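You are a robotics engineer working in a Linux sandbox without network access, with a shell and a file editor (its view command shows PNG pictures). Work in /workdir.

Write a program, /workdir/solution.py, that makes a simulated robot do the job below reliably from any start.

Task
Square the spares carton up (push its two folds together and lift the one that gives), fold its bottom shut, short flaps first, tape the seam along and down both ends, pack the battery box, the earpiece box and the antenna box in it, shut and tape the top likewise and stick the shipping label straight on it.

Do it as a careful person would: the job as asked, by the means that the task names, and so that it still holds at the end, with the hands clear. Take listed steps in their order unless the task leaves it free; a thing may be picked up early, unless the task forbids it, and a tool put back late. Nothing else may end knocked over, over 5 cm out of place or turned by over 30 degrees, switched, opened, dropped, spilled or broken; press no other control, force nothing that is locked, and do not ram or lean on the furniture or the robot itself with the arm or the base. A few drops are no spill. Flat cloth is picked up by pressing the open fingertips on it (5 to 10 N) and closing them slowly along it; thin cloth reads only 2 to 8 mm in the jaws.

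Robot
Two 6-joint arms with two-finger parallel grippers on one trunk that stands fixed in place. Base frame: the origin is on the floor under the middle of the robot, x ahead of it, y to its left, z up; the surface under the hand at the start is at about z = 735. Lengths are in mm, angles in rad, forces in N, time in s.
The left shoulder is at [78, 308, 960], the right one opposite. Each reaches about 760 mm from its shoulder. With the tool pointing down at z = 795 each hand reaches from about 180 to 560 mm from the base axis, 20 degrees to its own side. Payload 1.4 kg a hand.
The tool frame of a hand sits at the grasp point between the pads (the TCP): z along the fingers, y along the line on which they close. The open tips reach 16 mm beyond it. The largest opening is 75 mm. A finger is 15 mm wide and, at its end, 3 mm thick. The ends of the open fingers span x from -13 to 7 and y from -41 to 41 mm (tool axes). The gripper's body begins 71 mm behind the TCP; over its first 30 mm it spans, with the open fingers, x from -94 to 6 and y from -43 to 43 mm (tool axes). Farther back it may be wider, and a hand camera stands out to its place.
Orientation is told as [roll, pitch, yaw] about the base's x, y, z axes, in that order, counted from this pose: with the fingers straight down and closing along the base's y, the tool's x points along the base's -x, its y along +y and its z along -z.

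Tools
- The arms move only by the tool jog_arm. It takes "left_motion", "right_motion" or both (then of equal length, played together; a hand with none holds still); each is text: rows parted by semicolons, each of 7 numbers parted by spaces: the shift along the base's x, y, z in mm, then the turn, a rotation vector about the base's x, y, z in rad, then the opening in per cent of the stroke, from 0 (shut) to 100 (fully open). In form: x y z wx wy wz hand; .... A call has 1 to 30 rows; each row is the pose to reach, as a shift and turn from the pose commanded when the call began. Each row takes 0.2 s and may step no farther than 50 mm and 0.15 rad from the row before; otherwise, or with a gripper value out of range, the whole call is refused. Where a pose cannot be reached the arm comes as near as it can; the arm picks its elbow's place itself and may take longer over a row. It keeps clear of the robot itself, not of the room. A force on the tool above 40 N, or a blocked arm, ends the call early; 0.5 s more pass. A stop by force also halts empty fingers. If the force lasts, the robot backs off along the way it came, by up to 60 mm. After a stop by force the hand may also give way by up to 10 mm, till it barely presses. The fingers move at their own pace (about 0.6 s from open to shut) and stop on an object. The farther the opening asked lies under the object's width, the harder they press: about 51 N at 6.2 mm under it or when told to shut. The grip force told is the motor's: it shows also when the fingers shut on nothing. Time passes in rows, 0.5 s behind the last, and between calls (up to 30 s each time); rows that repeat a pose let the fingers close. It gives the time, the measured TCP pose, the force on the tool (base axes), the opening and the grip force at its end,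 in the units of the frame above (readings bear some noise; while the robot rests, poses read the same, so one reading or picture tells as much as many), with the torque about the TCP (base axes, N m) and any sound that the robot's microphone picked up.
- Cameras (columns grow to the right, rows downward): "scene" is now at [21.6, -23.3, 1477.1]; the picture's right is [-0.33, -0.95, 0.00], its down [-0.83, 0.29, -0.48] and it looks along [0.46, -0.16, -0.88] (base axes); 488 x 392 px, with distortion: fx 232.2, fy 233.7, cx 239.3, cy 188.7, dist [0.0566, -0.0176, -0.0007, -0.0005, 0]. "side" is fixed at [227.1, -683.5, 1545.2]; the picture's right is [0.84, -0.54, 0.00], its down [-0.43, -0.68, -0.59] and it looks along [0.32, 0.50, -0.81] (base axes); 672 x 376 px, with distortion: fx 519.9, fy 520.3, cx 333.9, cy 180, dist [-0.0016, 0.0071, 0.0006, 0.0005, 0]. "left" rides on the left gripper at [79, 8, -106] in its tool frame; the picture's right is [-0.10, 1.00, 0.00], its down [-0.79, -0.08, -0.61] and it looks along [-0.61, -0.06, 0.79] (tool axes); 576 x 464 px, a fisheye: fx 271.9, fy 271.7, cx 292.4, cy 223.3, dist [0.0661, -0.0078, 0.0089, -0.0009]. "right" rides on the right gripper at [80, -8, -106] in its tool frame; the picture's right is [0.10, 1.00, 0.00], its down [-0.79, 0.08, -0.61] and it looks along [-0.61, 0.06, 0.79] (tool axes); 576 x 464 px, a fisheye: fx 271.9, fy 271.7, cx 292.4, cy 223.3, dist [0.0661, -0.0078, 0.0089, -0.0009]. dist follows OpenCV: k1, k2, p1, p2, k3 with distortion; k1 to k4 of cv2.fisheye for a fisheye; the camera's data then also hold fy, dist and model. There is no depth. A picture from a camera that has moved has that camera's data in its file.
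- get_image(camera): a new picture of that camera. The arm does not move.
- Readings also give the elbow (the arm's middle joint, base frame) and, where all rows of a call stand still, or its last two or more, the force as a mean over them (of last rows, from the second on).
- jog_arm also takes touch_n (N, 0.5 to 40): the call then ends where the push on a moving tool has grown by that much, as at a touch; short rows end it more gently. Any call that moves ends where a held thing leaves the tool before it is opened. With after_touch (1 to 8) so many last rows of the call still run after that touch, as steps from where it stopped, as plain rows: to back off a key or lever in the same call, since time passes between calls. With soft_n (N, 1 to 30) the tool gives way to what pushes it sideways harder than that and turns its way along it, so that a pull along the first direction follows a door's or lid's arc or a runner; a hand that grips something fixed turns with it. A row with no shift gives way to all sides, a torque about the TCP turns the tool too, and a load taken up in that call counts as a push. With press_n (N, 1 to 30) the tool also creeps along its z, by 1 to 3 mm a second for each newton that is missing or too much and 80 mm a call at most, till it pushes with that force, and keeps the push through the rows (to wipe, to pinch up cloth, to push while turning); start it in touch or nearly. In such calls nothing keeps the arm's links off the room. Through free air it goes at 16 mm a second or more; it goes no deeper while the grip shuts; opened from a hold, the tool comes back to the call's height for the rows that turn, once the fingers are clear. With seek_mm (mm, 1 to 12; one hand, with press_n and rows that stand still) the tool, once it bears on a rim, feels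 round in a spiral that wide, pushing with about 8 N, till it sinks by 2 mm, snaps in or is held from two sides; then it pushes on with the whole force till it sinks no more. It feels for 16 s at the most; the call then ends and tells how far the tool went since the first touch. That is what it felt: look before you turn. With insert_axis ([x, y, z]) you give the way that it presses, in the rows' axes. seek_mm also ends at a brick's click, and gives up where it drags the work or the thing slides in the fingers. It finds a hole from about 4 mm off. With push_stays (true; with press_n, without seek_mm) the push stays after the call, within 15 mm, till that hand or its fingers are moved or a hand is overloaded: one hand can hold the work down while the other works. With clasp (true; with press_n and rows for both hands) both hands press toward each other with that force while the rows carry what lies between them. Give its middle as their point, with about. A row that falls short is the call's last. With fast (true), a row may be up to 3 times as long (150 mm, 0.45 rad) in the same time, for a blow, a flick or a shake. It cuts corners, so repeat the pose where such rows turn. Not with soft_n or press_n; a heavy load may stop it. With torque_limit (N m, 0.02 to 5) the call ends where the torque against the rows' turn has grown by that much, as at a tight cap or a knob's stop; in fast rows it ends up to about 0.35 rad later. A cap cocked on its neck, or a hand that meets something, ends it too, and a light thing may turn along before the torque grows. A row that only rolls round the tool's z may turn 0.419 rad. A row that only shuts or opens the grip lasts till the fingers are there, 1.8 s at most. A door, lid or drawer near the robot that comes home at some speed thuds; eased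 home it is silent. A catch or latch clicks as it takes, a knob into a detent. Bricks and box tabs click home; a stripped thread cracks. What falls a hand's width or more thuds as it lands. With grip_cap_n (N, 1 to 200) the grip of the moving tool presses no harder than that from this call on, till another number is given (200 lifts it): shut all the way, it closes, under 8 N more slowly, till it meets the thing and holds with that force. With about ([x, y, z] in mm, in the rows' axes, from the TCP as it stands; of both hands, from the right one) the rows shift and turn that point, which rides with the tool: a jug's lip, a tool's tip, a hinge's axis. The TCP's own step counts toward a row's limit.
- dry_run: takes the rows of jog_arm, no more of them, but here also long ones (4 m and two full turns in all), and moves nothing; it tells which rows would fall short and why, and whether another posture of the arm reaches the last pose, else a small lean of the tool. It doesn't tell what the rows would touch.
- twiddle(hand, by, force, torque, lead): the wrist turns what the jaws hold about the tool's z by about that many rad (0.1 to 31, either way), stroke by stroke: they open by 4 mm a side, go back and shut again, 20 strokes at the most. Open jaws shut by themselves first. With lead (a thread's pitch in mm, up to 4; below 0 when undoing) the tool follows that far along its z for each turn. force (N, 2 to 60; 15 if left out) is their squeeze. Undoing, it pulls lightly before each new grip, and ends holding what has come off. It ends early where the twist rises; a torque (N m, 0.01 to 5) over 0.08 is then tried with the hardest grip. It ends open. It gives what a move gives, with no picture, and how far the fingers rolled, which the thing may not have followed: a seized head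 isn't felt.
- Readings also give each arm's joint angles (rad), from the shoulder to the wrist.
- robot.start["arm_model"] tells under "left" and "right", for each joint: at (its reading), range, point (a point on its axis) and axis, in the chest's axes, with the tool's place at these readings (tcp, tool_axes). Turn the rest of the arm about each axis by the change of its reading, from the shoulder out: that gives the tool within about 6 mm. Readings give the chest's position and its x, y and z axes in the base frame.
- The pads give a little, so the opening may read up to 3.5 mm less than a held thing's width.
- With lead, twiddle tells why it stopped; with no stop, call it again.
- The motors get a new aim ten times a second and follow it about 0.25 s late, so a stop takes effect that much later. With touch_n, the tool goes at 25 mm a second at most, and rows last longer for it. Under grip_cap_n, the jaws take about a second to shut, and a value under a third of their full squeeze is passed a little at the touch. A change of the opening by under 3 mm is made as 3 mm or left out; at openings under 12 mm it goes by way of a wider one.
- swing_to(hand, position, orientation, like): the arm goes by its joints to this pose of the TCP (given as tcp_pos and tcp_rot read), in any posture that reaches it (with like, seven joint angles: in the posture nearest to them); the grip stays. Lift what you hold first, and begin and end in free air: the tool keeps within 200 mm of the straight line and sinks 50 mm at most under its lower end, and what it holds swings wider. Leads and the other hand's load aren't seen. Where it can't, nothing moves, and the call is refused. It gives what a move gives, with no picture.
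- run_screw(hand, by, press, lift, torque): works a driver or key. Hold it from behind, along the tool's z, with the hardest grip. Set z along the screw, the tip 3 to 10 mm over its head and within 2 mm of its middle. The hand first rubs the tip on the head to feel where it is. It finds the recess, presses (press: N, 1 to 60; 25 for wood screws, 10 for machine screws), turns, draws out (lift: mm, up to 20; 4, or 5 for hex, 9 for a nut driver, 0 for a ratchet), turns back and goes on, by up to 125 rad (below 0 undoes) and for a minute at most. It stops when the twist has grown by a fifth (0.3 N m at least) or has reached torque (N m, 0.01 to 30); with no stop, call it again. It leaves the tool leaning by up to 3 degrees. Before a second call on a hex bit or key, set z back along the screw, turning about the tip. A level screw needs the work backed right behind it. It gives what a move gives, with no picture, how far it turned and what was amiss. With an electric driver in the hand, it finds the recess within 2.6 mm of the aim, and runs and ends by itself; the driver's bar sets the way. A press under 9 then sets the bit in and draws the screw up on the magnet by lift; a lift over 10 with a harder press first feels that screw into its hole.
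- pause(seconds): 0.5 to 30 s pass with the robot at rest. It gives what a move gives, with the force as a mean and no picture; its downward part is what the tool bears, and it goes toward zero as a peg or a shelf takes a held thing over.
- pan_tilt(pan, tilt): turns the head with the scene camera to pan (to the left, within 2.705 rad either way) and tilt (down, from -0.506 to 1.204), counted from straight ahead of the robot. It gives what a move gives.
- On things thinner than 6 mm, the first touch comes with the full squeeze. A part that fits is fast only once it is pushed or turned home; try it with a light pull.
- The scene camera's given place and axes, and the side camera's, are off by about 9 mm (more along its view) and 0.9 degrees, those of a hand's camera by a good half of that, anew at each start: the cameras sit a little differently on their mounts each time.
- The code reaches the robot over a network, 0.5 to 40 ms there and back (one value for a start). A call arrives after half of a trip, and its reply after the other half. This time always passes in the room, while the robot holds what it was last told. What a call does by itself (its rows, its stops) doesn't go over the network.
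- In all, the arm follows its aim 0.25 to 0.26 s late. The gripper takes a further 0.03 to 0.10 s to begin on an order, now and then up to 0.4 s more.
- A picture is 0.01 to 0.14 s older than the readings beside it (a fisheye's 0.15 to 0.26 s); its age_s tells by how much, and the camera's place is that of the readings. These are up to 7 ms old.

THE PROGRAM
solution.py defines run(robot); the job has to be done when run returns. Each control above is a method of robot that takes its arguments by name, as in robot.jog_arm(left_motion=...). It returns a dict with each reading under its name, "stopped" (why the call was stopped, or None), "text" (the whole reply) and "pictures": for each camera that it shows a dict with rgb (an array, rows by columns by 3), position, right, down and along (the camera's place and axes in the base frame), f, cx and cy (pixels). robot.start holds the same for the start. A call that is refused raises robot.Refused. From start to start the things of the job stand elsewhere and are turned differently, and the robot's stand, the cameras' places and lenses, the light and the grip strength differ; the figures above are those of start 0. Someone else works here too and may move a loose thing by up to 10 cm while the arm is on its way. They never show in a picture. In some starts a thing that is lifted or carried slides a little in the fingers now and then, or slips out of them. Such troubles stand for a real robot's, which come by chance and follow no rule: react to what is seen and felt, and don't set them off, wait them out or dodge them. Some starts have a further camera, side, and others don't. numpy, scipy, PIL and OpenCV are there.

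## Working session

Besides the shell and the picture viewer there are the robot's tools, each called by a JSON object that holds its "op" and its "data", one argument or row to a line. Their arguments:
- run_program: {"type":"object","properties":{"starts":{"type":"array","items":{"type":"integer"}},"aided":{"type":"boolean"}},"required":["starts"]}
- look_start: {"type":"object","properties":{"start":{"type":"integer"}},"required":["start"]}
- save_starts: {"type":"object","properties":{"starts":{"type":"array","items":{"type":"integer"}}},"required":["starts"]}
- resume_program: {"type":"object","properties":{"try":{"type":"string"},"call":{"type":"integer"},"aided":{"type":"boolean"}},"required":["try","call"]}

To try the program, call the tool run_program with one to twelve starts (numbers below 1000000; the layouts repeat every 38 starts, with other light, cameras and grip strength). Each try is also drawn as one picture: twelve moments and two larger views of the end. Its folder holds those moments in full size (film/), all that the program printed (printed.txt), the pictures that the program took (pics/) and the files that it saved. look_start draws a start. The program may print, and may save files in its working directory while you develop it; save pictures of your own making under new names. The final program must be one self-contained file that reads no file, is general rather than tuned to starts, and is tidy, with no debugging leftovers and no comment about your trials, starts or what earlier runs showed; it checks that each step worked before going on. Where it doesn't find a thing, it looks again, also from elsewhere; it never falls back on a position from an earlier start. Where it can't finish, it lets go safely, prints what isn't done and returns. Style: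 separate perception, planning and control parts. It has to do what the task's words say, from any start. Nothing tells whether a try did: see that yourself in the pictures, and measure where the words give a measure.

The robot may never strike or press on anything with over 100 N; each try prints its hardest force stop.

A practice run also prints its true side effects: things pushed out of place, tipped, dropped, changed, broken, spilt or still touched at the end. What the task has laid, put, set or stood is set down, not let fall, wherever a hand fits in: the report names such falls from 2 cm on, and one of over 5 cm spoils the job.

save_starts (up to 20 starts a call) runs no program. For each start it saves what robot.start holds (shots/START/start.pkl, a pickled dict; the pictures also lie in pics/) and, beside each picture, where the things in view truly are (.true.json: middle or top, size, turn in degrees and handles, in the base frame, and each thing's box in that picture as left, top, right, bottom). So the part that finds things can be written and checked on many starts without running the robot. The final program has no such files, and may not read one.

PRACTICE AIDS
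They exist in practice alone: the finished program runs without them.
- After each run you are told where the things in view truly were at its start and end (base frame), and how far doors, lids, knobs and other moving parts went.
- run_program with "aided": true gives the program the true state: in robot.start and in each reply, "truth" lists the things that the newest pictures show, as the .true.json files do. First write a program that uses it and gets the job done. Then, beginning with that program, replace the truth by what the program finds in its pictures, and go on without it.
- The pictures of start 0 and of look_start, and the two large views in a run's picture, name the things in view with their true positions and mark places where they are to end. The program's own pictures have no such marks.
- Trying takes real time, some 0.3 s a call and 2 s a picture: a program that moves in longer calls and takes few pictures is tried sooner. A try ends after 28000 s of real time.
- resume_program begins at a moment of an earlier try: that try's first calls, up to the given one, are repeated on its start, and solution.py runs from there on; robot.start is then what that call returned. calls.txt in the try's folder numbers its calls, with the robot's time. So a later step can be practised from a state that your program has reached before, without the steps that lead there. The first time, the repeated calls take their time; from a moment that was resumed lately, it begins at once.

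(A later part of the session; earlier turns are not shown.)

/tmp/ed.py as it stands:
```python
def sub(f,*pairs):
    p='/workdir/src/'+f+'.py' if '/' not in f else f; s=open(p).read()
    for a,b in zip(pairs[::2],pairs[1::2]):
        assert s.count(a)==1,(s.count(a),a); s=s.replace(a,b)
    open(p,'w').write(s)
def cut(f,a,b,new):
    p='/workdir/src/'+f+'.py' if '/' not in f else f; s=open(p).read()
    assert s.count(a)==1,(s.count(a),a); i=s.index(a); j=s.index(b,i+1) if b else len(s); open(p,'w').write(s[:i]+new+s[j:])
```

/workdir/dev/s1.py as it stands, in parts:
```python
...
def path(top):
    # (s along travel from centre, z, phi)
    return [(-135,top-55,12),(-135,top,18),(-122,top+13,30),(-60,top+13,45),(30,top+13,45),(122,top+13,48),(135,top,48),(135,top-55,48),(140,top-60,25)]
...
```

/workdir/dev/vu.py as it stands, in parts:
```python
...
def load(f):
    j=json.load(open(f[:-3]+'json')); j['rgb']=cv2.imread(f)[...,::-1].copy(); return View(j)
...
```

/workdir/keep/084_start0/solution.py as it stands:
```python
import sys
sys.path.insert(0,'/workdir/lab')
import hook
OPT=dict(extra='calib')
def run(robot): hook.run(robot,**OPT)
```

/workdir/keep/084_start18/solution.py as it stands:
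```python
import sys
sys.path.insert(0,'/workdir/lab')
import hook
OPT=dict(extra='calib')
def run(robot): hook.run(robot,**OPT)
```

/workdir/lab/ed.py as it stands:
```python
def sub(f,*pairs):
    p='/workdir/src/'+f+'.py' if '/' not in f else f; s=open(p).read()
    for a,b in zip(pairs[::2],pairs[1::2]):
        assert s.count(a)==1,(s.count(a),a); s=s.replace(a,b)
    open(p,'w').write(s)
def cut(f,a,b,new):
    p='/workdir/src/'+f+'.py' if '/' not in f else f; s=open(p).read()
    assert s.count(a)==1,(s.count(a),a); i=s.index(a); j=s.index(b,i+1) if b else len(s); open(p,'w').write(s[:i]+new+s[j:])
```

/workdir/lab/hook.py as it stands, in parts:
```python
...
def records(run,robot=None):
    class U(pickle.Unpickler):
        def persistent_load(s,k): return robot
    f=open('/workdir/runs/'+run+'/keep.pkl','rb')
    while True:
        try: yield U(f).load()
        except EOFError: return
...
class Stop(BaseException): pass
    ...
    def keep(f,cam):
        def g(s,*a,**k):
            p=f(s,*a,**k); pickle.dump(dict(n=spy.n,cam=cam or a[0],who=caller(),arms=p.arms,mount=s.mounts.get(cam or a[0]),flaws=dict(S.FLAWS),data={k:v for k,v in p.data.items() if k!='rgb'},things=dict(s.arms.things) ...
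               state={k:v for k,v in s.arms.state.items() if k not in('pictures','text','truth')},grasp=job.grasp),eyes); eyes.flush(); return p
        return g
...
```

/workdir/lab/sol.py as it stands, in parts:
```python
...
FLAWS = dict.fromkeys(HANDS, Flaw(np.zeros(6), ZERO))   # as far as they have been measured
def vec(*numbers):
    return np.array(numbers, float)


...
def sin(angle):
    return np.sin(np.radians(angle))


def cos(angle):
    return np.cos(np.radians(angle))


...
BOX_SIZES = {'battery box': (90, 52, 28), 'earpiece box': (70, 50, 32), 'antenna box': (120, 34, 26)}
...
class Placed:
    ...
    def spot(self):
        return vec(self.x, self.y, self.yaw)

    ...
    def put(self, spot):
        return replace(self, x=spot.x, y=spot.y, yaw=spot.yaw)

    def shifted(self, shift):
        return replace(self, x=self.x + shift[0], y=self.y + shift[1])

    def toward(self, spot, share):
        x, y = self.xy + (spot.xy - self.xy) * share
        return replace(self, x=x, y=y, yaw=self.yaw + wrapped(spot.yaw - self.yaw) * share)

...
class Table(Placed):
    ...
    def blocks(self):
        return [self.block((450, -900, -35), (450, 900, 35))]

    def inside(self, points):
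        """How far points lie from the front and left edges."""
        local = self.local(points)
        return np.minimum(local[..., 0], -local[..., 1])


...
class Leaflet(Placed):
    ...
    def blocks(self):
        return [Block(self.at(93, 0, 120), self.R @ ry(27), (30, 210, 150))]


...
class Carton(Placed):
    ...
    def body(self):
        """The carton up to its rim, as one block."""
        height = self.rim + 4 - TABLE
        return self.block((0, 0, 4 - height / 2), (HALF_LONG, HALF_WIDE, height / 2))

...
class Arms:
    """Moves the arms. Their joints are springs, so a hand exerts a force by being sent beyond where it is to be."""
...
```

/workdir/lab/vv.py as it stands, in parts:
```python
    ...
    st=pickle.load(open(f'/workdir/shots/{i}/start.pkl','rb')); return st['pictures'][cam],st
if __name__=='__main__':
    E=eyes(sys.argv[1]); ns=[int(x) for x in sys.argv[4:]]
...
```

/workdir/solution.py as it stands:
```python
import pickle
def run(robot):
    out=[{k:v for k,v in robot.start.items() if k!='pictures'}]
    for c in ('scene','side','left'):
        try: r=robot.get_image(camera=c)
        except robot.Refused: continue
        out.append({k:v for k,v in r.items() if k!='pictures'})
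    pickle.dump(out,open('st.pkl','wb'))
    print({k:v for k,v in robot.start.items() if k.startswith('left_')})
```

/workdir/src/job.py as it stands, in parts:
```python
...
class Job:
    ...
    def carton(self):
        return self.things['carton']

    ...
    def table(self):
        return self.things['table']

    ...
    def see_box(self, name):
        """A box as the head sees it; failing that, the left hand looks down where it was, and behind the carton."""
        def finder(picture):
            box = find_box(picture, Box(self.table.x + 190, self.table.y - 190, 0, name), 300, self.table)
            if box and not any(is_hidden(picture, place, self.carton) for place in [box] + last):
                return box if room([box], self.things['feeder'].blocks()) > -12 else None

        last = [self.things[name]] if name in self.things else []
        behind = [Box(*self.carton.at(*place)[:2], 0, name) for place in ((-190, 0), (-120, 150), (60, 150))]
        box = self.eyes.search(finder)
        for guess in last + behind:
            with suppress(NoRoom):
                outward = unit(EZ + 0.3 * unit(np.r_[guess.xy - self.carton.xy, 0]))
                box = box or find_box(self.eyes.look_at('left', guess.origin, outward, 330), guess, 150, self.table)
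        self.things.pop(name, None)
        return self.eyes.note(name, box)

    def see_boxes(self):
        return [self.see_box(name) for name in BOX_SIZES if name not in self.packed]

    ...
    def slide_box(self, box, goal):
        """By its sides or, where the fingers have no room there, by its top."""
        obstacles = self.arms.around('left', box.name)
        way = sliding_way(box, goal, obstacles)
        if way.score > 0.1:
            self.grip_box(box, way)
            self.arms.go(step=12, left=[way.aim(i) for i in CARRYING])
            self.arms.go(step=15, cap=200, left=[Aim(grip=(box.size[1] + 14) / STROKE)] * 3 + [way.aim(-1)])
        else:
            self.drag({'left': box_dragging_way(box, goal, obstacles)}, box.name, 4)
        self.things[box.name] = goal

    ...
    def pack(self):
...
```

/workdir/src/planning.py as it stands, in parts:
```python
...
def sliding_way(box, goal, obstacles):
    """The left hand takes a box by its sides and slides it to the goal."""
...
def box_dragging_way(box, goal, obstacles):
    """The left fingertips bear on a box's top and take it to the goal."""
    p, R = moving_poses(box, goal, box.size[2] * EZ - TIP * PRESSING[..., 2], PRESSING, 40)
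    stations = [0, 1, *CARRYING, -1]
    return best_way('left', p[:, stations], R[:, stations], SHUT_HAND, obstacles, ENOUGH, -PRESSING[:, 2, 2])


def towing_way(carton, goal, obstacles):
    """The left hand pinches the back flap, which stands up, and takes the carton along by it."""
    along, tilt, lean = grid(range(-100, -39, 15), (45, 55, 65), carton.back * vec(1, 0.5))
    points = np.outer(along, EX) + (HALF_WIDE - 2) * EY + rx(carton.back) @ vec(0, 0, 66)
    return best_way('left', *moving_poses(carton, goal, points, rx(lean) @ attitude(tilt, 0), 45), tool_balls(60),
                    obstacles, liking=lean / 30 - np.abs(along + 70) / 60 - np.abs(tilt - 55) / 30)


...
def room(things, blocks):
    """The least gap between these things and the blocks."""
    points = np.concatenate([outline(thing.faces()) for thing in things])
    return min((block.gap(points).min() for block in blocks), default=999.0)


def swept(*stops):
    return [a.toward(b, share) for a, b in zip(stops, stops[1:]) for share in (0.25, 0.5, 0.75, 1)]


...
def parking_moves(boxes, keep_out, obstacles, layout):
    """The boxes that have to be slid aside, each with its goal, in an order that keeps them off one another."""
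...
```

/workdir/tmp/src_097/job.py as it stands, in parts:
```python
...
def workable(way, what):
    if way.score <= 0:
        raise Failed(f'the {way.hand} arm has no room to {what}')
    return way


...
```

```bash
cd /workdir && export OMP_NUM_THREADS=1 PYTHONPATH=$PYTHONPATH:lab:tmp && sed -i 's/suppress(NoRoom)/suppress(Failed)/' src/job.py && python3 lab/build.py && cat > tmp/mc.py <<'E'
from vv import *
import hook,copy,time
def jobs():
    if os.path.exists('tmp/packjobs.pkl'): return pickle.load(open('tmp/packjobs.pkl','rb'))
    out={}
    for d in sorted(glob.glob('/workdir/runs/*/keep.pkl'))[::-1]:
        r=d.split('/')[-2]; lay=int(r.split('start')[1])%38
        if int(r[:3])<108 or lay in out: continue
        try: L=[k for k in hook.records(r) if k[1]==7]
        except Exception: continue
        if L and not L[0][2].packed: j=L[0][2]; out[lay]=(r,j.things,j.layout,j.flaws)
    pickle.dump(out,open('tmp/packjobs.pkl','wb')); return out
class A:
    def __init__(s,t): s.things=t
    obstacles=Arms.obstacles
    def around(s,h,*w): return s.obstacles(*w)
    def go(s,**k): pass
class J(Job):
    def __init__(s,things,layout):
        s.things=dict(things); s.arms=A(s.things); s.layout=layout; s.packed=set(); s.unchecked=None; s.did=[]; s.tries=0
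    def see_standing(s): return s.carton
    def see_box(s,n): return s.things[n]
    def tow(s,spot):
        w=workable(towing_way(s.carton,spot,s.arms.obstacles('carton')),'tow'); bl=[s.things[n].blocks()[0] for n in BOX_SIZES if n in s.things]
        s.did.append('tow%.0f'%room([c.body() for c in swept(s.carton,spot)],bl)); s.things['carton']=s.carton.put(spot)
    def grip_box(s,box,way): workable(way,'take'); s.did.append('slide'+box.name[0])
    def drag(s,ways,name,f): workable(ways['left'],'drag'); s.did.append('drag'+name[0])
    def take_box(s,box,way): workable(way,'take %.2f'%way.score); s.did.append('%s%.2f'%(box.name[0].upper(),way.score)); s.things.pop(box.name); s.packed.add(box.name)
    def put_box(s,b,c): pass
    def look_inside(s,c): pass
def case(lay,seed):
    r,things,layout,fl=JB[lay]; FLAWS.update(fl); rng=np.random.default_rng(seed*100+lay); j=J(things,layout)
    names=list(BOX_SIZES); k=rng.integers(3)
    for n in names[:k]: j.things.pop(n); j.packed.add(n)
    b=j.things[names[k]]
    for _ in range(200):
        a=rng.uniform(0,360); nb=replace(b.shifted(rng.uniform(40,100)*vec(cos(a),sin(a))),yaw=b.yaw+rng.normal()*(10 if seed%2 else 50))
        if j.table.inside(nb.origin)>25 and room([nb],j.arms.obstacles('table',b.name)+[j.carton.body()])>6: break
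    else: return None
    j.things[b.name]=nb; j.nb=nb; return j
def play(j):
    for _ in range(14):
        try:
            if j.pack(): return True
        except Failed as x:
            j.did.append('!'+str(x)[-12:])
            if j.did[-4:]==[j.did[-1]]*4: break
    return False
JB=jobs()
if __name__=='__main__':
    todo=[(l,s) for s in range(int(sys.argv[2]),int(sys.argv[3])) for l in sorted(JB)] if len(sys.argv)>3 else eval(sys.argv[2])
    for lay,seed in todo[int(sys.argv[1])::2]:
        j=case(lay,seed)
        if j: ok=play(j); print((lay,seed),'ok' if ok else 'DEAD',j.nb.name[0],j.nb.spot.round(),*[d for i,d in enumerate(j.did) if not i or d!=j.did[i-1]],flush=True)
E
python3 -c "
from mc import *
print(sorted(JB))"; (timeout 500 python3 tmp/mc.py 0 0 8 > tmp/mc0.txt & timeout 500 python3 tmp/mc.py 1 0 8 > tmp/mc1.txt; wait); cat tmp/mc[01].txt | wc -l; grep -h DEAD tmp/mc[01].txt | cut -c1-130; grep -h "tow-" tmp/mc[01].txt | grep -v DEAD | cut -c1-100
```

```text
3102 lines; 0 long
unused globals: []
[0, 1, 2, 3, 4, 5, 6, 7, 8, 9, 10, 11, 12, 13, 14, 15, 16, 18, 19, 21, 22, 23, 24, 25, 26, 27, 28, 29, 30, 31, 32, 33, 34, 35, 36, 37]
285
(18, 2) DEAD e [639.  -6. 111.] !room to drag
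(18, 4) DEAD e [641. -23. 140.] !room to drag
```

```bash
cd /workdir && export OMP_NUM_THREADS=1 PYTHONPATH=$PYTHONPATH:lab:tmp && cat > tmp/a13.py <<'E'
from mc import *
for c in((18,2),(18,4)):
    j=case(*c); play(j); bs=j.see_boxes(); box,goal=parking_moves(bs,[j.carton.body()],j.arms.obstacles('table',*BOX_SIZES),j.layout)[0]
    print(j.did[:2],[b.spot for b in bs],j.carton.spot,box.name,goal.spot); o=j.arms.obstacles(box.name)
    for g in (goal,replace(goal,yaw=box.yaw),box.toward(goal,.5),box.toward(goal,.25),box): print(round(sliding_way(box,g,o).score,2),round(box_dragging_way(box,g,o).score,2),round(sliding_way(box,g,j.arms.obstacles(box.name,'carton')).score,2))
E
python3 tmp/a13.py; cat tmp/mc[01].txt | grep -c "slide\|drag"; cat tmp/mc[01].txt | grep -c tow; cat tmp/mc[01].txt | awk 'NF>11' | cut -c1-120 | head
```

```text
['!room to drag', '!room to drag'] [array([638.7,  -5.9, 111.4]), array([525.9, 133.8,  88.9])] [448.2 -56.7 -54.1] earpiece box [623.7 114.1 171.4]
-0.1 -0.05 -0.1
-0.1 0.05 -0.1
-0.1 0.08 -0.1
-0.1 0.08 -0.1
-0.1 0.08 -0.1
['!room to drag', '!room to drag'] [array([641.1, -22.8, 140. ]), array([525.9, 133.8,  88.9])] [448.2 -56.7 -54.1] earpiece box [611.1  97.2 170. ]
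-0.17 -0.13 0.07
-0.17 -0.1 -0.04
-0.17 -0.13 0.07
-0.15 -0.13 0.07
-0.07 -0.1 0.25
41
42
(22, 4) ok b [329.  62.  17.] tow36 slideb B0.60 E0.60 A0.60
(0, 6) ok b [573.  32. 284.] dragb tow40 B0.22 E0.60 A0.54
(11, 2) ok b [335.  65.  11.] tow32 slideb B0.35 E0.25 A0.60
(3, 6) ok b [554.  98.  38.] tow19 slideb B0.60 E0.40 A0.54
```

```bash
cd /workdir && export OMP_NUM_THREADS=1 PYTHONPATH=$PYTHONPATH:lab:tmp && python3 - <<'E'
from ed import *
sub('job','''        """By its sides or, where the fingers have no room there, by its top."""
''','''        """By its sides or, where the fingers have no room there, by its top and if need be half way."""
''','''            self.drag({'left': box_dragging_way(box, goal, obstacles)}, box.name, 4)
''','''            goal = goal if box_dragging_way(box, goal, obstacles).score > 0 else box.toward(goal, 0.5)
            self.drag({'left': box_dragging_way(box, goal, obstacles)}, box.name, 4)
''')
E
python3 lab/build.py dev
```

```text
3103 lines; 0 long
unused globals: []
```

{"op": "run_program", "data": {
  "starts": [5038,5039,5040,5041,5042,5043,5044,5045,5046,5047,5067,5072],
  "aided": true
}}

```text
start 5038: the program ran to its end; ended at 1097 s after 563 calls; force stops 0; side effects: none; picture: runs/140_start5038/film.png
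truly, at the start (base frame, mm): spares carton middle [389.0, -172.0, 737.0], turned -84.0 degrees; battery box middle [391.0, 19.0, 749.0], turned 104.0 degrees; spares carton inside top [345.0, -176.0, 823.0], turned -84.0 degrees; earpiece box middle [530.0, 144.0, 751.0], turned -97.0 degrees; antenna box middle [401.0, 154.0, 748.0], turned 104.0 degrees; shipping label middle [634.0, 22.0, 810.0], turned -104.0 degrees; spares carton left bottom flap middle [296.0, -145.0, 744.0], turned to 0.0 degrees (shut 90.0, open 0.0); spares carton left wall middle [386.0, -137.0, 744.0], turned to 2.0 degrees (shut 90.0, open 0.0); spares carton front bottom flap middle [296.0, -181.0, 737.0], turned to 0.0 degrees (shut 90.0, open 0.0); spares carton left top flap middle [475.0, -128.0, 744.0], turned to 0.0 degrees (shut 90.0, open 0.0); spares carton front top flap middle [483.0, -163.0, 737.0], turned to 0.0 degrees (shut 90.0, open 0.0); spares carton back bottom flap middle [312.0, -350.0, 747.0], turned to 0.0 degrees (shut 90.0, open 0.0); spares carton back wall middle [406.0, -341.0, 747.0], turned to 178.0 degrees (shut 90.0, open 0.0); spares carton back top flap middle [499.0, -332.0, 747.0], turned to 0.0 degrees (shut 90.0, open 0.0); label feeder middle [659.0, 16.0, 772.0], turned -104.0 degrees
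truly, at the end (base frame, mm): spares carton middle [539.0, -117.0, 787.0], turned -43.0 degrees; battery box middle [450.0, -234.0, 755.0], turned 137.0 degrees; spares carton inside top [480.0, -181.0, 743.0], turned -43.0 degrees; earpiece box middle [534.0, -150.0, 757.0], turned -41.0 degrees; antenna box middle [478.0, -181.0, 755.0], turned 139.0 degrees; shipping label middle [517.0, -151.0, 840.0], turned -134.0 degrees; spares carton back wall middle [425.0, -249.0, 787.0], turned to 92.0 degrees (shut 90.0, open 0.0); spares carton back top flap middle [454.0, -217.0, 838.0], turned to 90.2 degrees (shut 90.0, open 0.0); red tape gun middle [597.0, -543.0, 764.0], turned 6.0 degrees; spares carton right top flap middle [539.0, -238.0, 834.0], turned to 90.3 degrees (shut 90.0, open 0.0); spares carton right wall middle [571.0, -266.0, 787.0], turned to 88.0 degrees (shut 90.0, open 0.0); spares carton back bottom flap middle [454.0, -217.0, 737.0], turned to 90.0 degrees (shut 90.0, open 0.0)
truly, parts that move: spares carton left bottom flap turns from 90 (shut) to 0 (open) degrees: 0 at the start, -1.2 to 145.5 on the way, 89.7 at the end; spares carton left wall turns from 90 (shut) to 0 (open) degrees: 2 at the start, 2 to 135 on the way, 88 at the end; spares carton front bottom flap turns from 90 (shut) to 0 (open) degrees: 0 at the start, -0.8 to 90.3 on the way, 90 at the end; spares carton left top flap turns from 90 (shut) to 0 (open) degrees: 0 at the start, 0 to 144.1 on the way, 90 at the end; spares carton front top flap turns from 90 (shut) to 0 (open) degrees: 0 at the start, -1 to 90.3 on the way, 90.3 at the end; spares carton back bottom flap turns from 90 (shut) to 0 (open) degrees: 0 at the start, -10.6 to 90.3 on the way, 90 at the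 end; spares carton back wall turns from 90 (shut) to 0 (open) degrees: 178 at the start, 45 to 178 on the way, 92 at the end; spares carton back top flap turns from 90 (shut) to 0 (open) degrees: 0 at the start, -1.4 to 90.3 on the way, 90.2 at the end

start 5039: the program ran to its end; ended at 1105 s after 568 calls; force stops 0; side effects: none; picture: runs/140_start5039/film.png
truly, at the start (base frame, mm): spares carton middle [400.0, -95.0, 737.0], turned -90.0 degrees; battery box middle [295.0, 110.0, 749.0], turned 0.0 degrees; spares carton inside top [355.0, -95.0, 823.0], turned -90.0 degrees; earpiece box middle [443.0, 87.0, 751.0], turned -73.0 degrees; antenna box middle [368.0, 259.0, 748.0], turned 5.0 degrees; shipping label middle [550.0, 150.0, 810.0], turned -90.0 degrees; spares carton left bottom flap middle [310.0, -60.0, 744.0], turned to 0.0 degrees (shut 90.0, open 0.0); spares carton front bottom flap middle [306.0, -95.0, 737.0], turned to 0.0 degrees (shut 90.0, open 0.0); spares carton left wall middle [400.0, -60.0, 744.0], turned to 2.0 degrees (shut 90.0, open 0.0); spares carton back bottom flap middle [306.0, -265.0, 747.0], turned to 0.0 degrees (shut 90.0, open 0.0); spares carton back wall middle [400.0, -265.0, 747.0], turned to 178.0 degrees (shut 90.0, open 0.0); spares carton left top flap middle [490.0, -60.0, 744.0], turned to 0.0 degrees (shut 90.0, open 0.0); spares carton front top flap middle [494.0, -95.0, 737.0], turned to 0.0 degrees (shut 90.0, open 0.0); label feeder middle [576.0, 150.0, 772.0], turned -90.0 degrees; spares carton right bottom flap middle [310.0, -300.0, 740.0], turned to -0.0 degrees (shut 90.0, open 0.0); spares carton right wall middle [400.0, -300.0, 740.0], turned to 2.0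 degrees (shut 90.0, open 0.0)
truly, at the end (base frame, mm): spares carton middle [540.0, -83.0, 787.0], turned -43.0 degrees; battery box middle [453.0, -201.0, 755.0], turned -44.0 degrees; spares carton inside top [481.0, -147.0, 743.0], turned -43.0 degrees; earpiece box middle [536.0, -116.0, 757.0], turned -43.0 degrees; antenna box middle [483.0, -153.0, 755.0], turned -41.0 degrees; shipping label middle [519.0, -118.0, 840.0], turned -134.0 degrees; red tape gun middle [416.0, -517.0, 764.0], turned 11.0 degrees; spares carton back wall middle [426.0, -214.0, 787.0], turned to 92.3 degrees (shut 90.0, open 0.0); label feeder middle [576.0, 150.0, 772.0], turned -90.0 degrees; spares carton back top flap middle [456.0, -183.0, 838.0], turned to 90.2 degrees (shut 90.0, open 0.0); spares carton right top flap middle [540.0, -204.0, 833.0], turned to 91.9 degrees (shut 90.0, open 0.0)
truly, parts that move: spares carton left bottom flap turns from 90 (shut) to 0 (open) degrees: 0 at the start, -1.5 to 146.1 on the way, 89.7 at the end; spares carton front bottom flap turns from 90 (shut) to 0 (open) degrees: 0 at the start, -0.4 to 90.3 on the way, 90 at the end; spares carton left wall turns from 90 (shut) to 0 (open) degrees: 2 at the start, 2 to 135 on the way, 87.7 at the end; spares carton back bottom flap turns from 90 (shut) to 0 (open) degrees: 0 at the start, -11.8 to 90.3 on the way, 90 at the end; spares carton back wall turns from 90 (shut) to 0 (open) degrees: 178 at the start, 45 to 178 on the way, 92.3 at the end; spares carton left top flap turns from 90 (shut) to 0 (open) degrees: 0 at the start, 0 to 145.2 on the way, 90 at the end; spares carton front top flap turns from 90 (shut) to 0 (open) degrees: 0 at the start, -2.7 to 90.3 on the way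, 90.3 at the end; spares carton right bottom flap turns from 90 (shut) to 0 (open) degrees: -0 at the start, -0 to 143 on the way, 89.7 at the end

start 5040: the program ran to its end; ended at 1040 s after 555 calls; force stops 0; side effects: none; picture: runs/140_start5040/film.png
truly, at the start (base frame, mm): spares carton middle [450.0, -195.0, 737.0], turned -90.0 degrees; battery box middle [461.0, 121.0, 749.0], turned -107.0 degrees; spares carton inside top [405.0, -195.0, 823.0], turned -90.0 degrees; earpiece box middle [509.0, -30.0, 751.0], turned 95.0 degrees; antenna box middle [310.0, 107.0, 748.0], turned 128.0 degrees; shipping label middle [600.0, 50.0, 810.0], turned -90.0 degrees; spares carton front bottom flap middle [356.0, -195.0, 737.0], turned to 0.0 degrees (shut 90.0, open 0.0); spares carton left bottom flap middle [360.0, -160.0, 744.0], turned to 0.0 degrees (shut 90.0, open 0.0); spares carton back bottom flap middle [356.0, -365.0, 747.0], turned to 0.0 degrees (shut 90.0, open 0.0); spares carton left wall middle [450.0, -160.0, 744.0], turned to 2.0 degrees (shut 90.0, open 0.0); spares carton right bottom flap middle [360.0, -400.0, 740.0], turned to -0.0 degrees (shut 90.0, open 0.0); spares carton back wall middle [450.0, -365.0, 747.0], turned to 178.0 degrees (shut 90.0, open 0.0); spares carton right wall middle [450.0, -400.0, 740.0], turned to 2.0 degrees (shut 90.0, open 0.0); spares carton left top flap middle [540.0, -160.0, 744.0], turned to 0.0 degrees (shut 90.0, open 0.0); spares carton front top flap middle [544.0, -195.0, 737.0], turned to 0.0 degrees (shut 90.0, open 0.0); spares carton back top flap middle [544.0, -365.0, 747.0], turned to 0.0 degrees (shut 90.0, open 0.0)
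truly, at the end (base frame, mm): spares carton middle [541.0, -125.0, 787.0], turned -44.0 degrees; battery box middle [448.0, -237.0, 755.0], turned -44.0 degrees; spares carton inside top [481.0, -188.0, 743.0], turned -44.0 degrees; earpiece box middle [530.0, -155.0, 757.0], turned 140.0 degrees; antenna box middle [480.0, -187.0, 755.0], turned 137.0 degrees; shipping label middle [517.0, -156.0, 840.0], turned -135.0 degrees; red tape gun middle [463.0, -616.0, 764.0], turned 10.0 degrees; spares carton back wall middle [422.0, -251.0, 787.0], turned to 90.4 degrees (shut 90.0, open 0.0); spares carton back top flap middle [452.0, -220.0, 838.0], turned to 90.2 degrees (shut 90.0, open 0.0); spares carton right top flap middle [538.0, -243.0, 834.0], turned to 90.0 degrees (shut 90.0, open 0.0); spares carton right wall middle [569.0, -273.0, 787.0], turned to 89.6 degrees (shut 90.0, open 0.0); spares carton back bottom flap middle [452.0, -220.0, 737.0], turned to 90.0 degrees (shut 90.0, open 0.0)
truly, parts that move: spares carton front bottom flap turns from 90 (shut) to 0 (open) degrees: 0 at the start, -0.5 to 90.3 on the way, 90 at the end; spares carton left bottom flap turns from 90 (shut) to 0 (open) degrees: 0 at the start, -0.6 to 143.3 on the way, 89.7 at the end; spares carton back bottom flap turns from 90 (shut) to 0 (open) degrees: 0 at the start, -10.5 to 90.3 on the way, 90 at the end; spares carton left wall turns from 90 (shut) to 0 (open) degrees: 2 at the start, 2 to 131.8 on the way, 89.6 at the end; spares carton right bottom flap turns from 90 (shut) to 0 (open) degrees: -0 at the start, -0 to 141.8 on the way, 89.7 at the end; spares carton back wall turns from 90 (shut) to 0 (open) degrees: 178 at the start, 48.2 to 178 on the way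, 90.4 at the end; spares carton right wall turns from 90 (shut) to 0 (open) degrees: 2 at the start, 2 to 131.8 on the way, 89.6 at the end; spares carton left top flap turns from 90 (shut) to 0 (open) degrees: 0 at the start, 0 to 141.6 on the way, 90 at the end

start 5041: the program ran to its end; ended at 1136 s after 584 calls; force stops 0; side effects: none; picture: runs/140_start5041/film.png
truly, at the start (base frame, mm): spares carton middle [384.0, -200.0, 737.0], turned -78.0 degrees; battery box middle [434.0, 163.0, 749.0], turned 146.0 degrees; spares carton inside top [341.0, -210.0, 823.0], turned -78.0 degrees; earpiece box middle [438.0, 7.0, 751.0], turned -88.0 degrees; antenna box middle [310.0, 36.0, 748.0], turned -66.0 degrees; shipping label middle [594.0, 106.0, 810.0], turned -94.0 degrees; spares carton left wall middle [377.0, -166.0, 744.0], turned to 2.0 degrees (shut 90.0, open 0.0); spares carton left bottom flap middle [289.0, -185.0, 744.0], turned to 0.0 degrees (shut 90.0, open 0.0); spares carton front bottom flap middle [293.0, -220.0, 737.0], turned to 0.0 degrees (shut 90.0, open 0.0); spares carton left top flap middle [465.0, -147.0, 744.0], turned to 0.0 degrees (shut 90.0, open 0.0); spares carton front top flap middle [476.0, -180.0, 737.0], turned to 0.0 degrees (shut 90.0, open 0.0); spares carton back wall middle [421.0, -366.0, 747.0], turned to 178.0 degrees (shut 90.0, open 0.0); spares carton back bottom flap middle [329.0, -386.0, 747.0], turned to 0.0 degrees (shut 90.0, open 0.0); spares carton back top flap middle [513.0, -346.0, 747.0], turned to 0.0 degrees (shut 90.0, open 0.0); red tape gun middle [486.0, -557.0, 764.0], turned 4.0 degrees; leaflet middle [772.0, -207.0, 868.0], turned -84.0 degrees
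truly, at the end (base frame, mm): spares carton middle [540.0, -116.0, 787.0], turned -41.0 degrees; battery box middle [453.0, -234.0, 755.0], turned 139.0 degrees; spares carton inside top [483.0, -182.0, 743.0], turned -41.0 degrees; earpiece box middle [531.0, -144.0, 757.0], turned -41.0 degrees; antenna box middle [481.0, -183.0, 755.0], turned -39.0 degrees; shipping label middle [513.0, -150.0, 840.0], turned -132.0 degrees; red tape gun middle [486.0, -555.0, 764.0], turned 5.0 degrees; spares carton back wall middle [428.0, -249.0, 787.0], turned to 91.0 degrees (shut 90.0, open 0.0); spares carton back top flap middle [456.0, -217.0, 838.0], turned to 90.2 degrees (shut 90.0, open 0.0); spares carton right top flap middle [543.0, -235.0, 834.0], turned to 90.0 degrees (shut 90.0, open 0.0); spares carton right wall middle [576.0, -263.0, 787.0], turned to 89.0 degrees (shut 90.0, open 0.0); spares carton back bottom flap middle [456.0, -217.0, 737.0], turned to 90.0 degrees (shut 90.0, open 0.0)
truly, parts that move: spares carton left wall turns from 90 (shut) to 0 (open) degrees: 2 at the start, 2 to 135 on the way, 89 at the end; spares carton left bottom flap turns from 90 (shut) to 0 (open) degrees: 0 at the start, 0 to 147.6 on the way, 89.7 at the end; spares carton front bottom flap turns from 90 (shut) to 0 (open) degrees: 0 at the start, -0.6 to 90.3 on the way, 90 at the end; spares carton left top flap turns from 90 (shut) to 0 (open) degrees: 0 at the start, 0 to 143.3 on the way, 90 at the end; spares carton front top flap turns from 90 (shut) to 0 (open) degrees: 0 at the start, -1.7 to 90.3 on the way, 90.3 at the end; spares carton back wall turns from 90 (shut) to 0 (open) degrees: 178 at the start, 45 to 178 on the way, 91 at the end; spares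 carton back bottom flap turns from 90 (shut) to 0 (open) degrees: 0 at the start, -10.8 to 90.3 on the way, 90 at the end; spares carton back top flap turns from 90 (shut) to 0 (open) degrees: 0 at the start, -1.6 to 90.3 on the way, 90.2 at the end

start 5042: the program ran to its end; ended at 1346 s after 693 calls; force stops 0; side effects: none; picture: runs/140_start5042/film.png
truly, at the start (base frame, mm): spares carton middle [500.0, -195.0, 737.0], turned -90.0 degrees; battery box middle [347.0, 57.0, 749.0], turned 64.0 degrees; spares carton inside top [455.0, -195.0, 823.0], turned -90.0 degrees; earpiece box middle [548.0, -11.0, 751.0], turned -172.0 degrees; antenna box middle [541.0, 149.0, 748.0], turned 157.0 degrees; shipping label middle [650.0, 50.0, 810.0], turned -90.0 degrees; spares carton left bottom flap middle [410.0, -160.0, 744.0], turned to 0.0 degrees (shut 90.0, open 0.0); spares carton front bottom flap middle [406.0, -195.0, 737.0], turned to 0.0 degrees (shut 90.0, open 0.0); spares carton left wall middle [500.0, -160.0, 744.0], turned to 2.0 degrees (shut 90.0, open 0.0); spares carton back bottom flap middle [406.0, -365.0, 747.0], turned to 0.0 degrees (shut 90.0, open 0.0); spares carton right bottom flap middle [410.0, -400.0, 740.0], turned to -0.0 degrees (shut 90.0, open 0.0); spares carton back wall middle [500.0, -365.0, 747.0], turned to 178.0 degrees (shut 90.0, open 0.0); spares carton left top flap middle [590.0, -160.0, 744.0], turned to 0.0 degrees (shut 90.0, open 0.0); spares carton front top flap middle [594.0, -195.0, 737.0], turned to 0.0 degrees (shut 90.0, open 0.0); spares carton right wall middle [500.0, -400.0, 740.0], turned to 2.0 degrees (shut 90.0, open 0.0); spares carton back top flap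 middle [594.0, -365.0, 747.0], turned to 0.0 degrees (shut 90.0, open 0.0)
truly, at the end (base frame, mm): spares carton middle [540.0, -120.0, 787.0], turned -43.0 degrees; battery box middle [448.0, -233.0, 755.0], turned 137.0 degrees; spares carton inside top [480.0, -183.0, 743.0], turned -43.0 degrees; earpiece box middle [526.0, -149.0, 757.0], turned 143.0 degrees; antenna box middle [476.0, -178.0, 755.0], turned 138.0 degrees; shipping label middle [513.0, -149.0, 841.0], turned -135.0 degrees; red tape gun middle [514.0, -617.0, 764.0], turned 10.0 degrees; spares carton back wall middle [422.0, -247.0, 787.0], turned to 90.5 degrees (shut 90.0, open 0.0); spares carton back top flap middle [451.0, -216.0, 838.0], turned to 90.2 degrees (shut 90.0, open 0.0); spares carton right top flap middle [538.0, -238.0, 834.0], turned to 90.0 degrees (shut 90.0, open 0.0); spares carton right wall middle [569.0, -267.0, 787.0], turned to 89.5 degrees (shut 90.0, open 0.0); spares carton back bottom flap middle [451.0, -216.0, 737.0], turned to 90.0 degrees (shut 90.0, open 0.0)
truly, parts that move: spares carton left bottom flap turns from 90 (shut) to 0 (open) degrees: 0 at the start, -1 to 145.3 on the way, 89.7 at the end; spares carton front bottom flap turns from 90 (shut) to 0 (open) degrees: 0 at the start, -0.8 to 90.3 on the way, 90 at the end; spares carton left wall turns from 90 (shut) to 0 (open) degrees: 2 at the start, 2 to 135 on the way, 89.5 at the end; spares carton back bottom flap turns from 90 (shut) to 0 (open) degrees: 0 at the start, -10.1 to 90.3 on the way, 90 at the end; spares carton right bottom flap turns from 90 (shut) to 0 (open) degrees: -0 at the start, -0 to 141.5 on the way, 89.7 at the end; spares carton back wall turns from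 90 (shut) to 0 (open) degrees: 178 at the start, 45 to 178 on the way, 90.5 at the end; spares carton left top flap turns from 90 (shut) to 0 (open) degrees: 0 at the start, 0 to 139.3 on the way, 90 at the end; spares carton front top flap turns from 90 (shut) to 0 (open) degrees: 0 at the start, -1 to 90.3 on the way, 90.3 at the end
#393 Trouble: the battery box is not between the fingers.
#504 Trouble: the antenna box is not between the fingers.

start 5043: the program ran to its end; ended at 1238 s after 601 calls; force stops 0; side effects: none; picture: runs/140_start5043/film.png
truly, at the start (base frame, mm): spares carton middle [400.0, -195.0, 737.0], turned -90.0 degrees; battery box middle [413.0, -3.0, 749.0], turned -147.0 degrees; spares carton inside top [355.0, -195.0, 823.0], turned -90.0 degrees; earpiece box middle [492.0, 173.0, 751.0], turned 6.0 degrees; antenna box middle [275.0, 130.0, 748.0], turned -44.0 degrees; shipping label middle [550.0, 50.0, 810.0], turned -90.0 degrees; spares carton front bottom flap middle [306.0, -195.0, 737.0], turned to 0.0 degrees (shut 90.0, open 0.0); spares carton left bottom flap middle [310.0, -160.0, 744.0], turned to 0.0 degrees (shut 90.0, open 0.0); spares carton left wall middle [400.0, -160.0, 744.0], turned to 2.0 degrees (shut 90.0, open 0.0); spares carton back bottom flap middle [306.0, -365.0, 747.0], turned to 0.0 degrees (shut 90.0, open 0.0); spares carton back wall middle [400.0, -365.0, 747.0], turned to 178.0 degrees (shut 90.0, open 0.0); spares carton left top flap middle [490.0, -160.0, 744.0], turned to 0.0 degrees (shut 90.0, open 0.0); spares carton front top flap middle [494.0, -195.0, 737.0], turned to 0.0 degrees (shut 90.0, open 0.0); spares carton right bottom flap middle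 [310.0, -400.0, 740.0], turned to -0.0 degrees (shut 90.0, open 0.0); spares carton right wall middle [400.0, -400.0, 740.0], turned to 2.0 degrees (shut 90.0, open 0.0); spares carton back top flap middle [494.0, -365.0, 747.0], turned to 0.0 degrees (shut 90.0, open 0.0)
truly, at the end (base frame, mm): spares carton middle [535.0, -120.0, 787.0], turned -43.0 degrees; battery box middle [442.0, -233.0, 755.0], turned 137.0 degrees; spares carton inside top [476.0, -183.0, 743.0], turned -43.0 degrees; earpiece box middle [523.0, -148.0, 757.0], turned -40.0 degrees; antenna box middle [472.0, -185.0, 755.0], turned -42.0 degrees; shipping label middle [510.0, -153.0, 840.0], turned -134.0 degrees; red tape gun middle [413.0, -617.0, 764.0], turned 11.0 degrees; spares carton back wall middle [417.0, -247.0, 787.0], turned to 90.6 degrees (shut 90.0, open 0.0); spares carton back top flap middle [447.0, -216.0, 838.0], turned to 90.3 degrees (shut 90.0, open 0.0); spares carton right top flap middle [533.0, -238.0, 833.0], turned to 92.0 degrees (shut 90.0, open 0.0); spares carton right wall middle [564.0, -267.0, 787.0], turned to 89.4 degrees (shut 90.0, open 0.0); spares carton back bottom flap middle [447.0, -216.0, 737.0], turned to 90.0 degrees (shut 90.0, open 0.0)
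truly, parts that move: spares carton front bottom flap turns from 90 (shut) to 0 (open) degrees: 0 at the start, -0.4 to 90.3 on the way, 90 at the end; spares carton left bottom flap turns from 90 (shut) to 0 (open) degrees: 0 at the start, 0 to 141.8 on the way, 89.7 at the end; spares carton left wall turns from 90 (shut) to 0 (open) degrees: 2 at the start, 2 to 135 on the way, 89.4 at the end; spares carton back bottom flap turns from 90 (shut) to 0 (open) degrees: 0 at the start, -11.6 to 90.3 on the way, 90 at the end; spares carton back wall turns from 90 (shut) to 0 (open) degrees: 178 at the start, 45 to 178 on the way, 90.6 at the end; spares carton left top flap turns from 90 (shut) to 0 (open) degrees: 0 at the start, 0 to 142 on the way, 90 at the end; spares carton front top flap turns from 90 (shut) to 0 (open) degrees: 0 at the start, -2.2 to 90.3 on the way, 90.3 at the end; spares carton right bottom flap turns from 90 (shut) to 0 (open) degrees: -0 at the start, -0 to 147.1 on the way, 89.7 at the end

start 5044: the program ran to its end; ended at 1132 s after 573 calls; force stops 0; side effects: none; picture: runs/140_start5044/film.png
truly, at the start (base frame, mm): spares carton middle [432.0, -117.0, 737.0], turned -75.0 degrees; battery box middle [319.0, 130.0, 749.0], turned -111.0 degrees; spares carton inside top [389.0, -129.0, 823.0], turned -75.0 degrees; earpiece box middle [474.0, 83.0, 751.0], turned -88.0 degrees; antenna box middle [442.0, 235.0, 748.0], turned -121.0 degrees; shipping label middle [645.0, 165.0, 810.0], turned -118.0 degrees; spares carton left bottom flap middle [336.0, -107.0, 744.0], turned to 0.0 degrees (shut 90.0, open 0.0); spares carton front bottom flap middle [342.0, -142.0, 737.0], turned to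 0.0 degrees (shut 90.0, open 0.0); spares carton left wall middle [423.0, -83.0, 744.0], turned to 2.0 degrees (shut 90.0, open 0.0); spares carton back bottom flap middle [386.0, -306.0, 747.0], turned to 0.0 degrees (shut 90.0, open 0.0); spares carton left top flap middle [510.0, -60.0, 744.0], turned to 0.0 degrees (shut 90.0, open 0.0); spares carton front top flap middle [523.0, -92.0, 737.0], turned to 0.0 degrees (shut 90.0, open 0.0); spares carton back wall middle [477.0, -281.0, 747.0], turned to 178.0 degrees (shut 90.0, open 0.0); spares carton right bottom flap middle [399.0, -339.0, 740.0], turned to -0.0 degrees (shut 90.0, open 0.0); spares carton right wall middle [486.0, -315.0, 740.0], turned to 2.0 degrees (shut 90.0, open 0.0); spares carton back top flap middle [567.0, -256.0, 747.0], turned to 0.0 degrees (shut 90.0, open 0.0)
truly, at the end (base frame, mm): spares carton middle [540.0, -86.0, 787.0], turned -43.0 degrees; battery box middle [450.0, -202.0, 755.0], turned -43.0 degrees; spares carton inside top [480.0, -149.0, 743.0], turned -43.0 degrees; earpiece box middle [532.0, -118.0, 757.0], turned -40.0 degrees; antenna box middle [486.0, -157.0, 755.0], turned 138.0 degrees; shipping label middle [516.0, -116.0, 840.0], turned -133.0 degrees; red tape gun middle [515.0, -488.0, 764.0], turned 11.0 degrees; spares carton back wall middle [425.0, -216.0, 787.0], turned to 92.1 degrees (shut 90.0, open 0.0); spares carton back top flap middle [454.0, -185.0, 838.0], turned to 90.2 degrees (shut 90.0, open 0.0); spares carton right top flap middle [538.0, -206.0, 833.0], turned to 91.3 degrees (shut 90.0, open 0.0)
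truly, parts that move: spares carton left bottom flap turns from 90 (shut) to 0 (open) degrees: 0 at the start, -1.5 to 145.8 on the way, 89.7 at the end; spares carton front bottom flap turns from 90 (shut) to 0 (open) degrees: 0 at the start, -0.6 to 90.3 on the way, 90 at the end; spares carton left wall turns from 90 (shut) to 0 (open) degrees: 2 at the start, 2 to 135 on the way, 87.9 at the end; spares carton back bottom flap turns from 90 (shut) to 0 (open) degrees: 0 at the start, -11 to 90.3 on the way, 90 at the end; spares carton left top flap turns from 90 (shut) to 0 (open) degrees: 0 at the start, 0 to 145.7 on the way, 90 at the end; spares carton front top flap turns from 90 (shut) to 0 (open) degrees: 0 at the start, -2 to 90.3 on the way, 90.3 at the end; spares carton back wall turns from 90 (shut) to 0 (open) degrees: 178 at the start, 45 to 178 on the way, 92.1 at the end; spares carton right bottom flap turns from 90 (shut) to 0 (open) degrees: -0 at the start, -0 to 141.2 on the way, 89.7 at the end

start 5045: the program ran to its end; ended at 1075 s after 551 calls; force stops 0; side effects: none; picture: runs/140_start5045/film.png
truly, at the start (base frame, mm): spares carton middle [474.0, -95.0, 737.0], turned -81.0 degrees; battery box middle [420.0, 121.0, 749.0], turned 82.0 degrees; spares carton inside top [430.0, -102.0, 823.0], turned -81.0 degrees; earpiece box middle [531.0, 117.0, 751.0], turned 64.0 degrees; antenna box middle [405.0, 250.0, 748.0], turned 76.0 degrees; shipping label middle [672.0, 184.0, 810.0], turned -61.0 degrees; spares carton left bottom flap middle [380.0, -75.0, 744.0], turned to 0.0 degrees (shut 90.0, open 0.0); spares carton front bottom flap middle [382.0, -110.0, 737.0], turned to 0.0 degrees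 (shut 90.0, open 0.0); spares carton back bottom flap middle [408.0, -278.0, 747.0], turned to 0.0 degrees (shut 90.0, open 0.0); spares carton left wall middle [469.0, -61.0, 744.0], turned to 2.0 degrees (shut 90.0, open 0.0); spares carton right bottom flap middle [418.0, -312.0, 740.0], turned to -0.0 degrees (shut 90.0, open 0.0); spares carton back wall middle [501.0, -263.0, 747.0], turned to 178.0 degrees (shut 90.0, open 0.0); spares carton right wall middle [506.0, -298.0, 740.0], turned to 2.0 degrees (shut 90.0, open 0.0); spares carton left top flap middle [558.0, -47.0, 744.0], turned to 0.0 degrees (shut 90.0, open 0.0); spares carton front top flap middle [567.0, -81.0, 737.0], turned to 0.0 degrees (shut 90.0, open 0.0); spares carton back top flap middle [594.0, -249.0, 747.0], turned to 0.0 degrees (shut 90.0, open 0.0)
truly, at the end (base frame, mm): spares carton middle [539.0, -86.0, 787.0], turned -43.0 degrees; battery box middle [448.0, -201.0, 755.0], turned 137.0 degrees; spares carton inside top [479.0, -149.0, 743.0], turned -43.0 degrees; earpiece box middle [533.0, -118.0, 757.0], turned -43.0 degrees; antenna box middle [483.0, -158.0, 755.0], turned -41.0 degrees; shipping label middle [519.0, -124.0, 840.0], turned -136.0 degrees; red tape gun middle [526.0, -481.0, 764.0], turned 15.0 degrees; spares carton back wall middle [421.0, -214.0, 787.0], turned to 90.7 degrees (shut 90.0, open 0.0); spares carton back top flap middle [451.0, -182.0, 838.0], turned to 90.2 degrees (shut 90.0, open 0.0); spares carton right top flap middle [537.0, -204.0, 834.0], turned to 90.0 degrees (shut 90.0, open 0.0)
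truly, parts that move: spares carton left bottom flap turns from 90 (shut) to 0 (open) degrees: 0 at the start, -1.5 to 147.5 on the way, 89.7 at the end; spares carton front bottom flap turns from 90 (shut) to 0 (open) degrees: 0 at the start, -0.2 to 90.3 on the way, 90 at the end; spares carton back bottom flap turns from 90 (shut) to 0 (open) degrees: 0 at the start, -11.8 to 90.3 on the way, 90 at the end; spares carton left wall turns from 90 (shut) to 0 (open) degrees: 2 at the start, 2 to 135 on the way, 89.3 at the end; spares carton right bottom flap turns from 90 (shut) to 0 (open) degrees: -0 at the start, -0 to 149.3 on the way, 89.7 at the end; spares carton back wall turns from 90 (shut) to 0 (open) degrees: 178 at the start, 45 to 178 on the way, 90.7 at the end; spares carton right wall turns from 90 (shut) to 0 (open) degrees: 2 at the start, 2 to 135 on the way, 89.3 at the end; spares carton left top flap turns from 90 (shut) to 0 (open) degrees: 0 at the start, 0 to 146 on the way, 90 at the end
#342 Trouble: the earpiece box is not between the fingers.

start 5046: the program ran to its end; ended at 1141 s after 602 calls; force stops 0; side effects: none; picture: runs/140_start5046/film.png
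truly, at the start (base frame, mm): spares carton middle [378.0, -159.0, 737.0], turned -68.0 degrees; battery box middle [296.0, 177.0, 749.0], turned -69.0 degrees; spares carton inside top [336.0, -175.0, 823.0], turned -68.0 degrees; earpiece box middle [503.0, 55.0, 751.0], turned -156.0 degrees; antenna box middle [541.0, 181.0, 748.0], turned -9.0 degrees; shipping label middle [608.0, 64.0, 810.0], turned -104.0 degrees; spares carton left wall middle [365.0, -126.0, 744.0], turned to 2.0 degrees (shut 90.0, open 0.0); spares carton left bottom flap middle [281.0, -159.0, 744.0], turned to 0.0 degrees (shut 90.0, open 0.0); spares carton front bottom flap middle [290.0, -193.0, 737.0], turned to 0.0 degrees (shut 90.0, open 0.0); spares carton left top flap middle [448.0, -93.0, 744.0], turned to 0.0 degrees (shut 90.0, open 0.0); spares carton front top flap middle [465.0, -124.0, 737.0], turned to 0.0 degrees (shut 90.0, open 0.0); spares carton back wall middle [440.0, -317.0, 747.0], turned to 178.0 degrees (shut 90.0, open 0.0); spares carton back bottom flap middle [353.0, -351.0, 747.0], turned to 0.0 degrees (shut 90.0, open 0.0); spares carton back top flap middle [527.0, -282.0, 747.0], turned to 0.0 degrees (shut 90.0, open 0.0); spares carton right wall middle [453.0, -350.0, 740.0], turned to 2.0 degrees (shut 90.0, open 0.0); spares carton right bottom flap middle [370.0, -383.0, 740.0], turned to -0.0 degrees (shut 90.0, open 0.0)
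truly, at the end (base frame, mm): spares carton middle [538.0, -99.0, 787.0], turned -43.0 degrees; battery box middle [446.0, -213.0, 755.0], turned -43.0 degrees; spares carton inside top [478.0, -162.0, 743.0], turned -43.0 degrees; earpiece box middle [532.0, -131.0, 757.0], turned 136.0 degrees; antenna box middle [477.0, -164.0, 755.0], turned -41.0 degrees; shipping label middle [510.0, -130.0, 840.0], turned -133.0 degrees; red tape gun middle [535.0, -524.0, 764.0], turned 28.0 degrees; spares carton back wall middle [420.0, -227.0, 787.0], turned to 90.6 degrees (shut 90.0, open 0.0); spares carton back top flap middle [449.0, -195.0, 838.0], turned to 90.3 degrees (shut 90.0, open 0.0); spares carton right top flap middle [536.0, -217.0, 832.0], turned to 92.7 degrees (shut 90.0, open 0.0)
truly, parts that move: spares carton left wall turns from 90 (shut) to 0 (open) degrees: 2 at the start, 2 to 133.4 on the way, 89.4 at the end; spares carton left bottom flap turns from 90 (shut) to 0 (open) degrees: 0 at the start, -1.5 to 144.3 on the way, 89.7 at the end; spares carton front bottom flap turns from 90 (shut) to 0 (open) degrees: 0 at the start, -0.3 to 90.3 on the way, 90 at the end; spares carton left top flap turns from 90 (shut) to 0 (open) degrees: 0 at the start, 0 to 145.1 on the way, 90.5 at the end; spares carton front top flap turns from 90 (shut) to 0 (open) degrees: 0 at the start, -2.8 to 90.3 on the way, 90.3 at the end; spares carton back wall turns from 90 (shut) to 0 (open) degrees: 178 at the start, 46.6 to 178 on the way, 90.6 at the end; spares carton back bottom flap turns from 90 (shut) to 0 (open) degrees: 0 at the start, -10.8 to 90.3 on the way, 90 at the end; spares carton back top flap turns from 90 (shut) to 0 (open) degrees: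 0 at the start, -3.7 to 90.4 on the way, 90.3 at the end

start 5047: the program ran to its end; ended at 1245 s after 631 calls; force stops 0; side effects: none; picture: runs/140_start5047/film.png
truly, at the start (base frame, mm): spares carton middle [511.0, -139.0, 737.0], turned -90.0 degrees; battery box middle [592.0, 181.0, 749.0], turned 49.0 degrees; spares carton inside top [466.0, -138.0, 823.0], turned -90.0 degrees; earpiece box middle [577.0, 54.0, 751.0], turned -124.0 degrees; antenna box middle [447.0, 90.0, 748.0], turned 91.0 degrees; shipping label middle [727.0, 145.0, 810.0], turned -81.0 degrees; spares carton left bottom flap middle [421.0, -103.0, 744.0], turned to 0.0 degrees (shut 90.0, open 0.0); spares carton front bottom flap middle [417.0, -138.0, 737.0], turned to 0.0 degrees (shut 90.0, open 0.0); spares carton left wall middle [511.0, -103.0, 744.0], turned to 2.0 degrees (shut 90.0, open 0.0); spares carton back bottom flap middle [416.0, -308.0, 747.0], turned to 0.0 degrees (shut 90.0, open 0.0); spares carton right bottom flap middle [420.0, -343.0, 740.0], turned to -0.0 degrees (shut 90.0, open 0.0); spares carton back wall middle [510.0, -308.0, 747.0], turned to 178.0 degrees (shut 90.0, open 0.0); spares carton left top flap middle [601.0, -104.0, 744.0], turned to 0.0 degrees (shut 90.0, open 0.0); spares carton front top flap middle [605.0, -139.0, 737.0], turned to 0.0 degrees (shut 90.0, open 0.0); spares carton right wall middle [510.0, -344.0, 740.0], turned to 2.0 degrees (shut 90.0, open 0.0); spares carton back top flap middle [604.0, -309.0, 747.0], turned to 0.0 degrees (shut 90.0, open 0.0)
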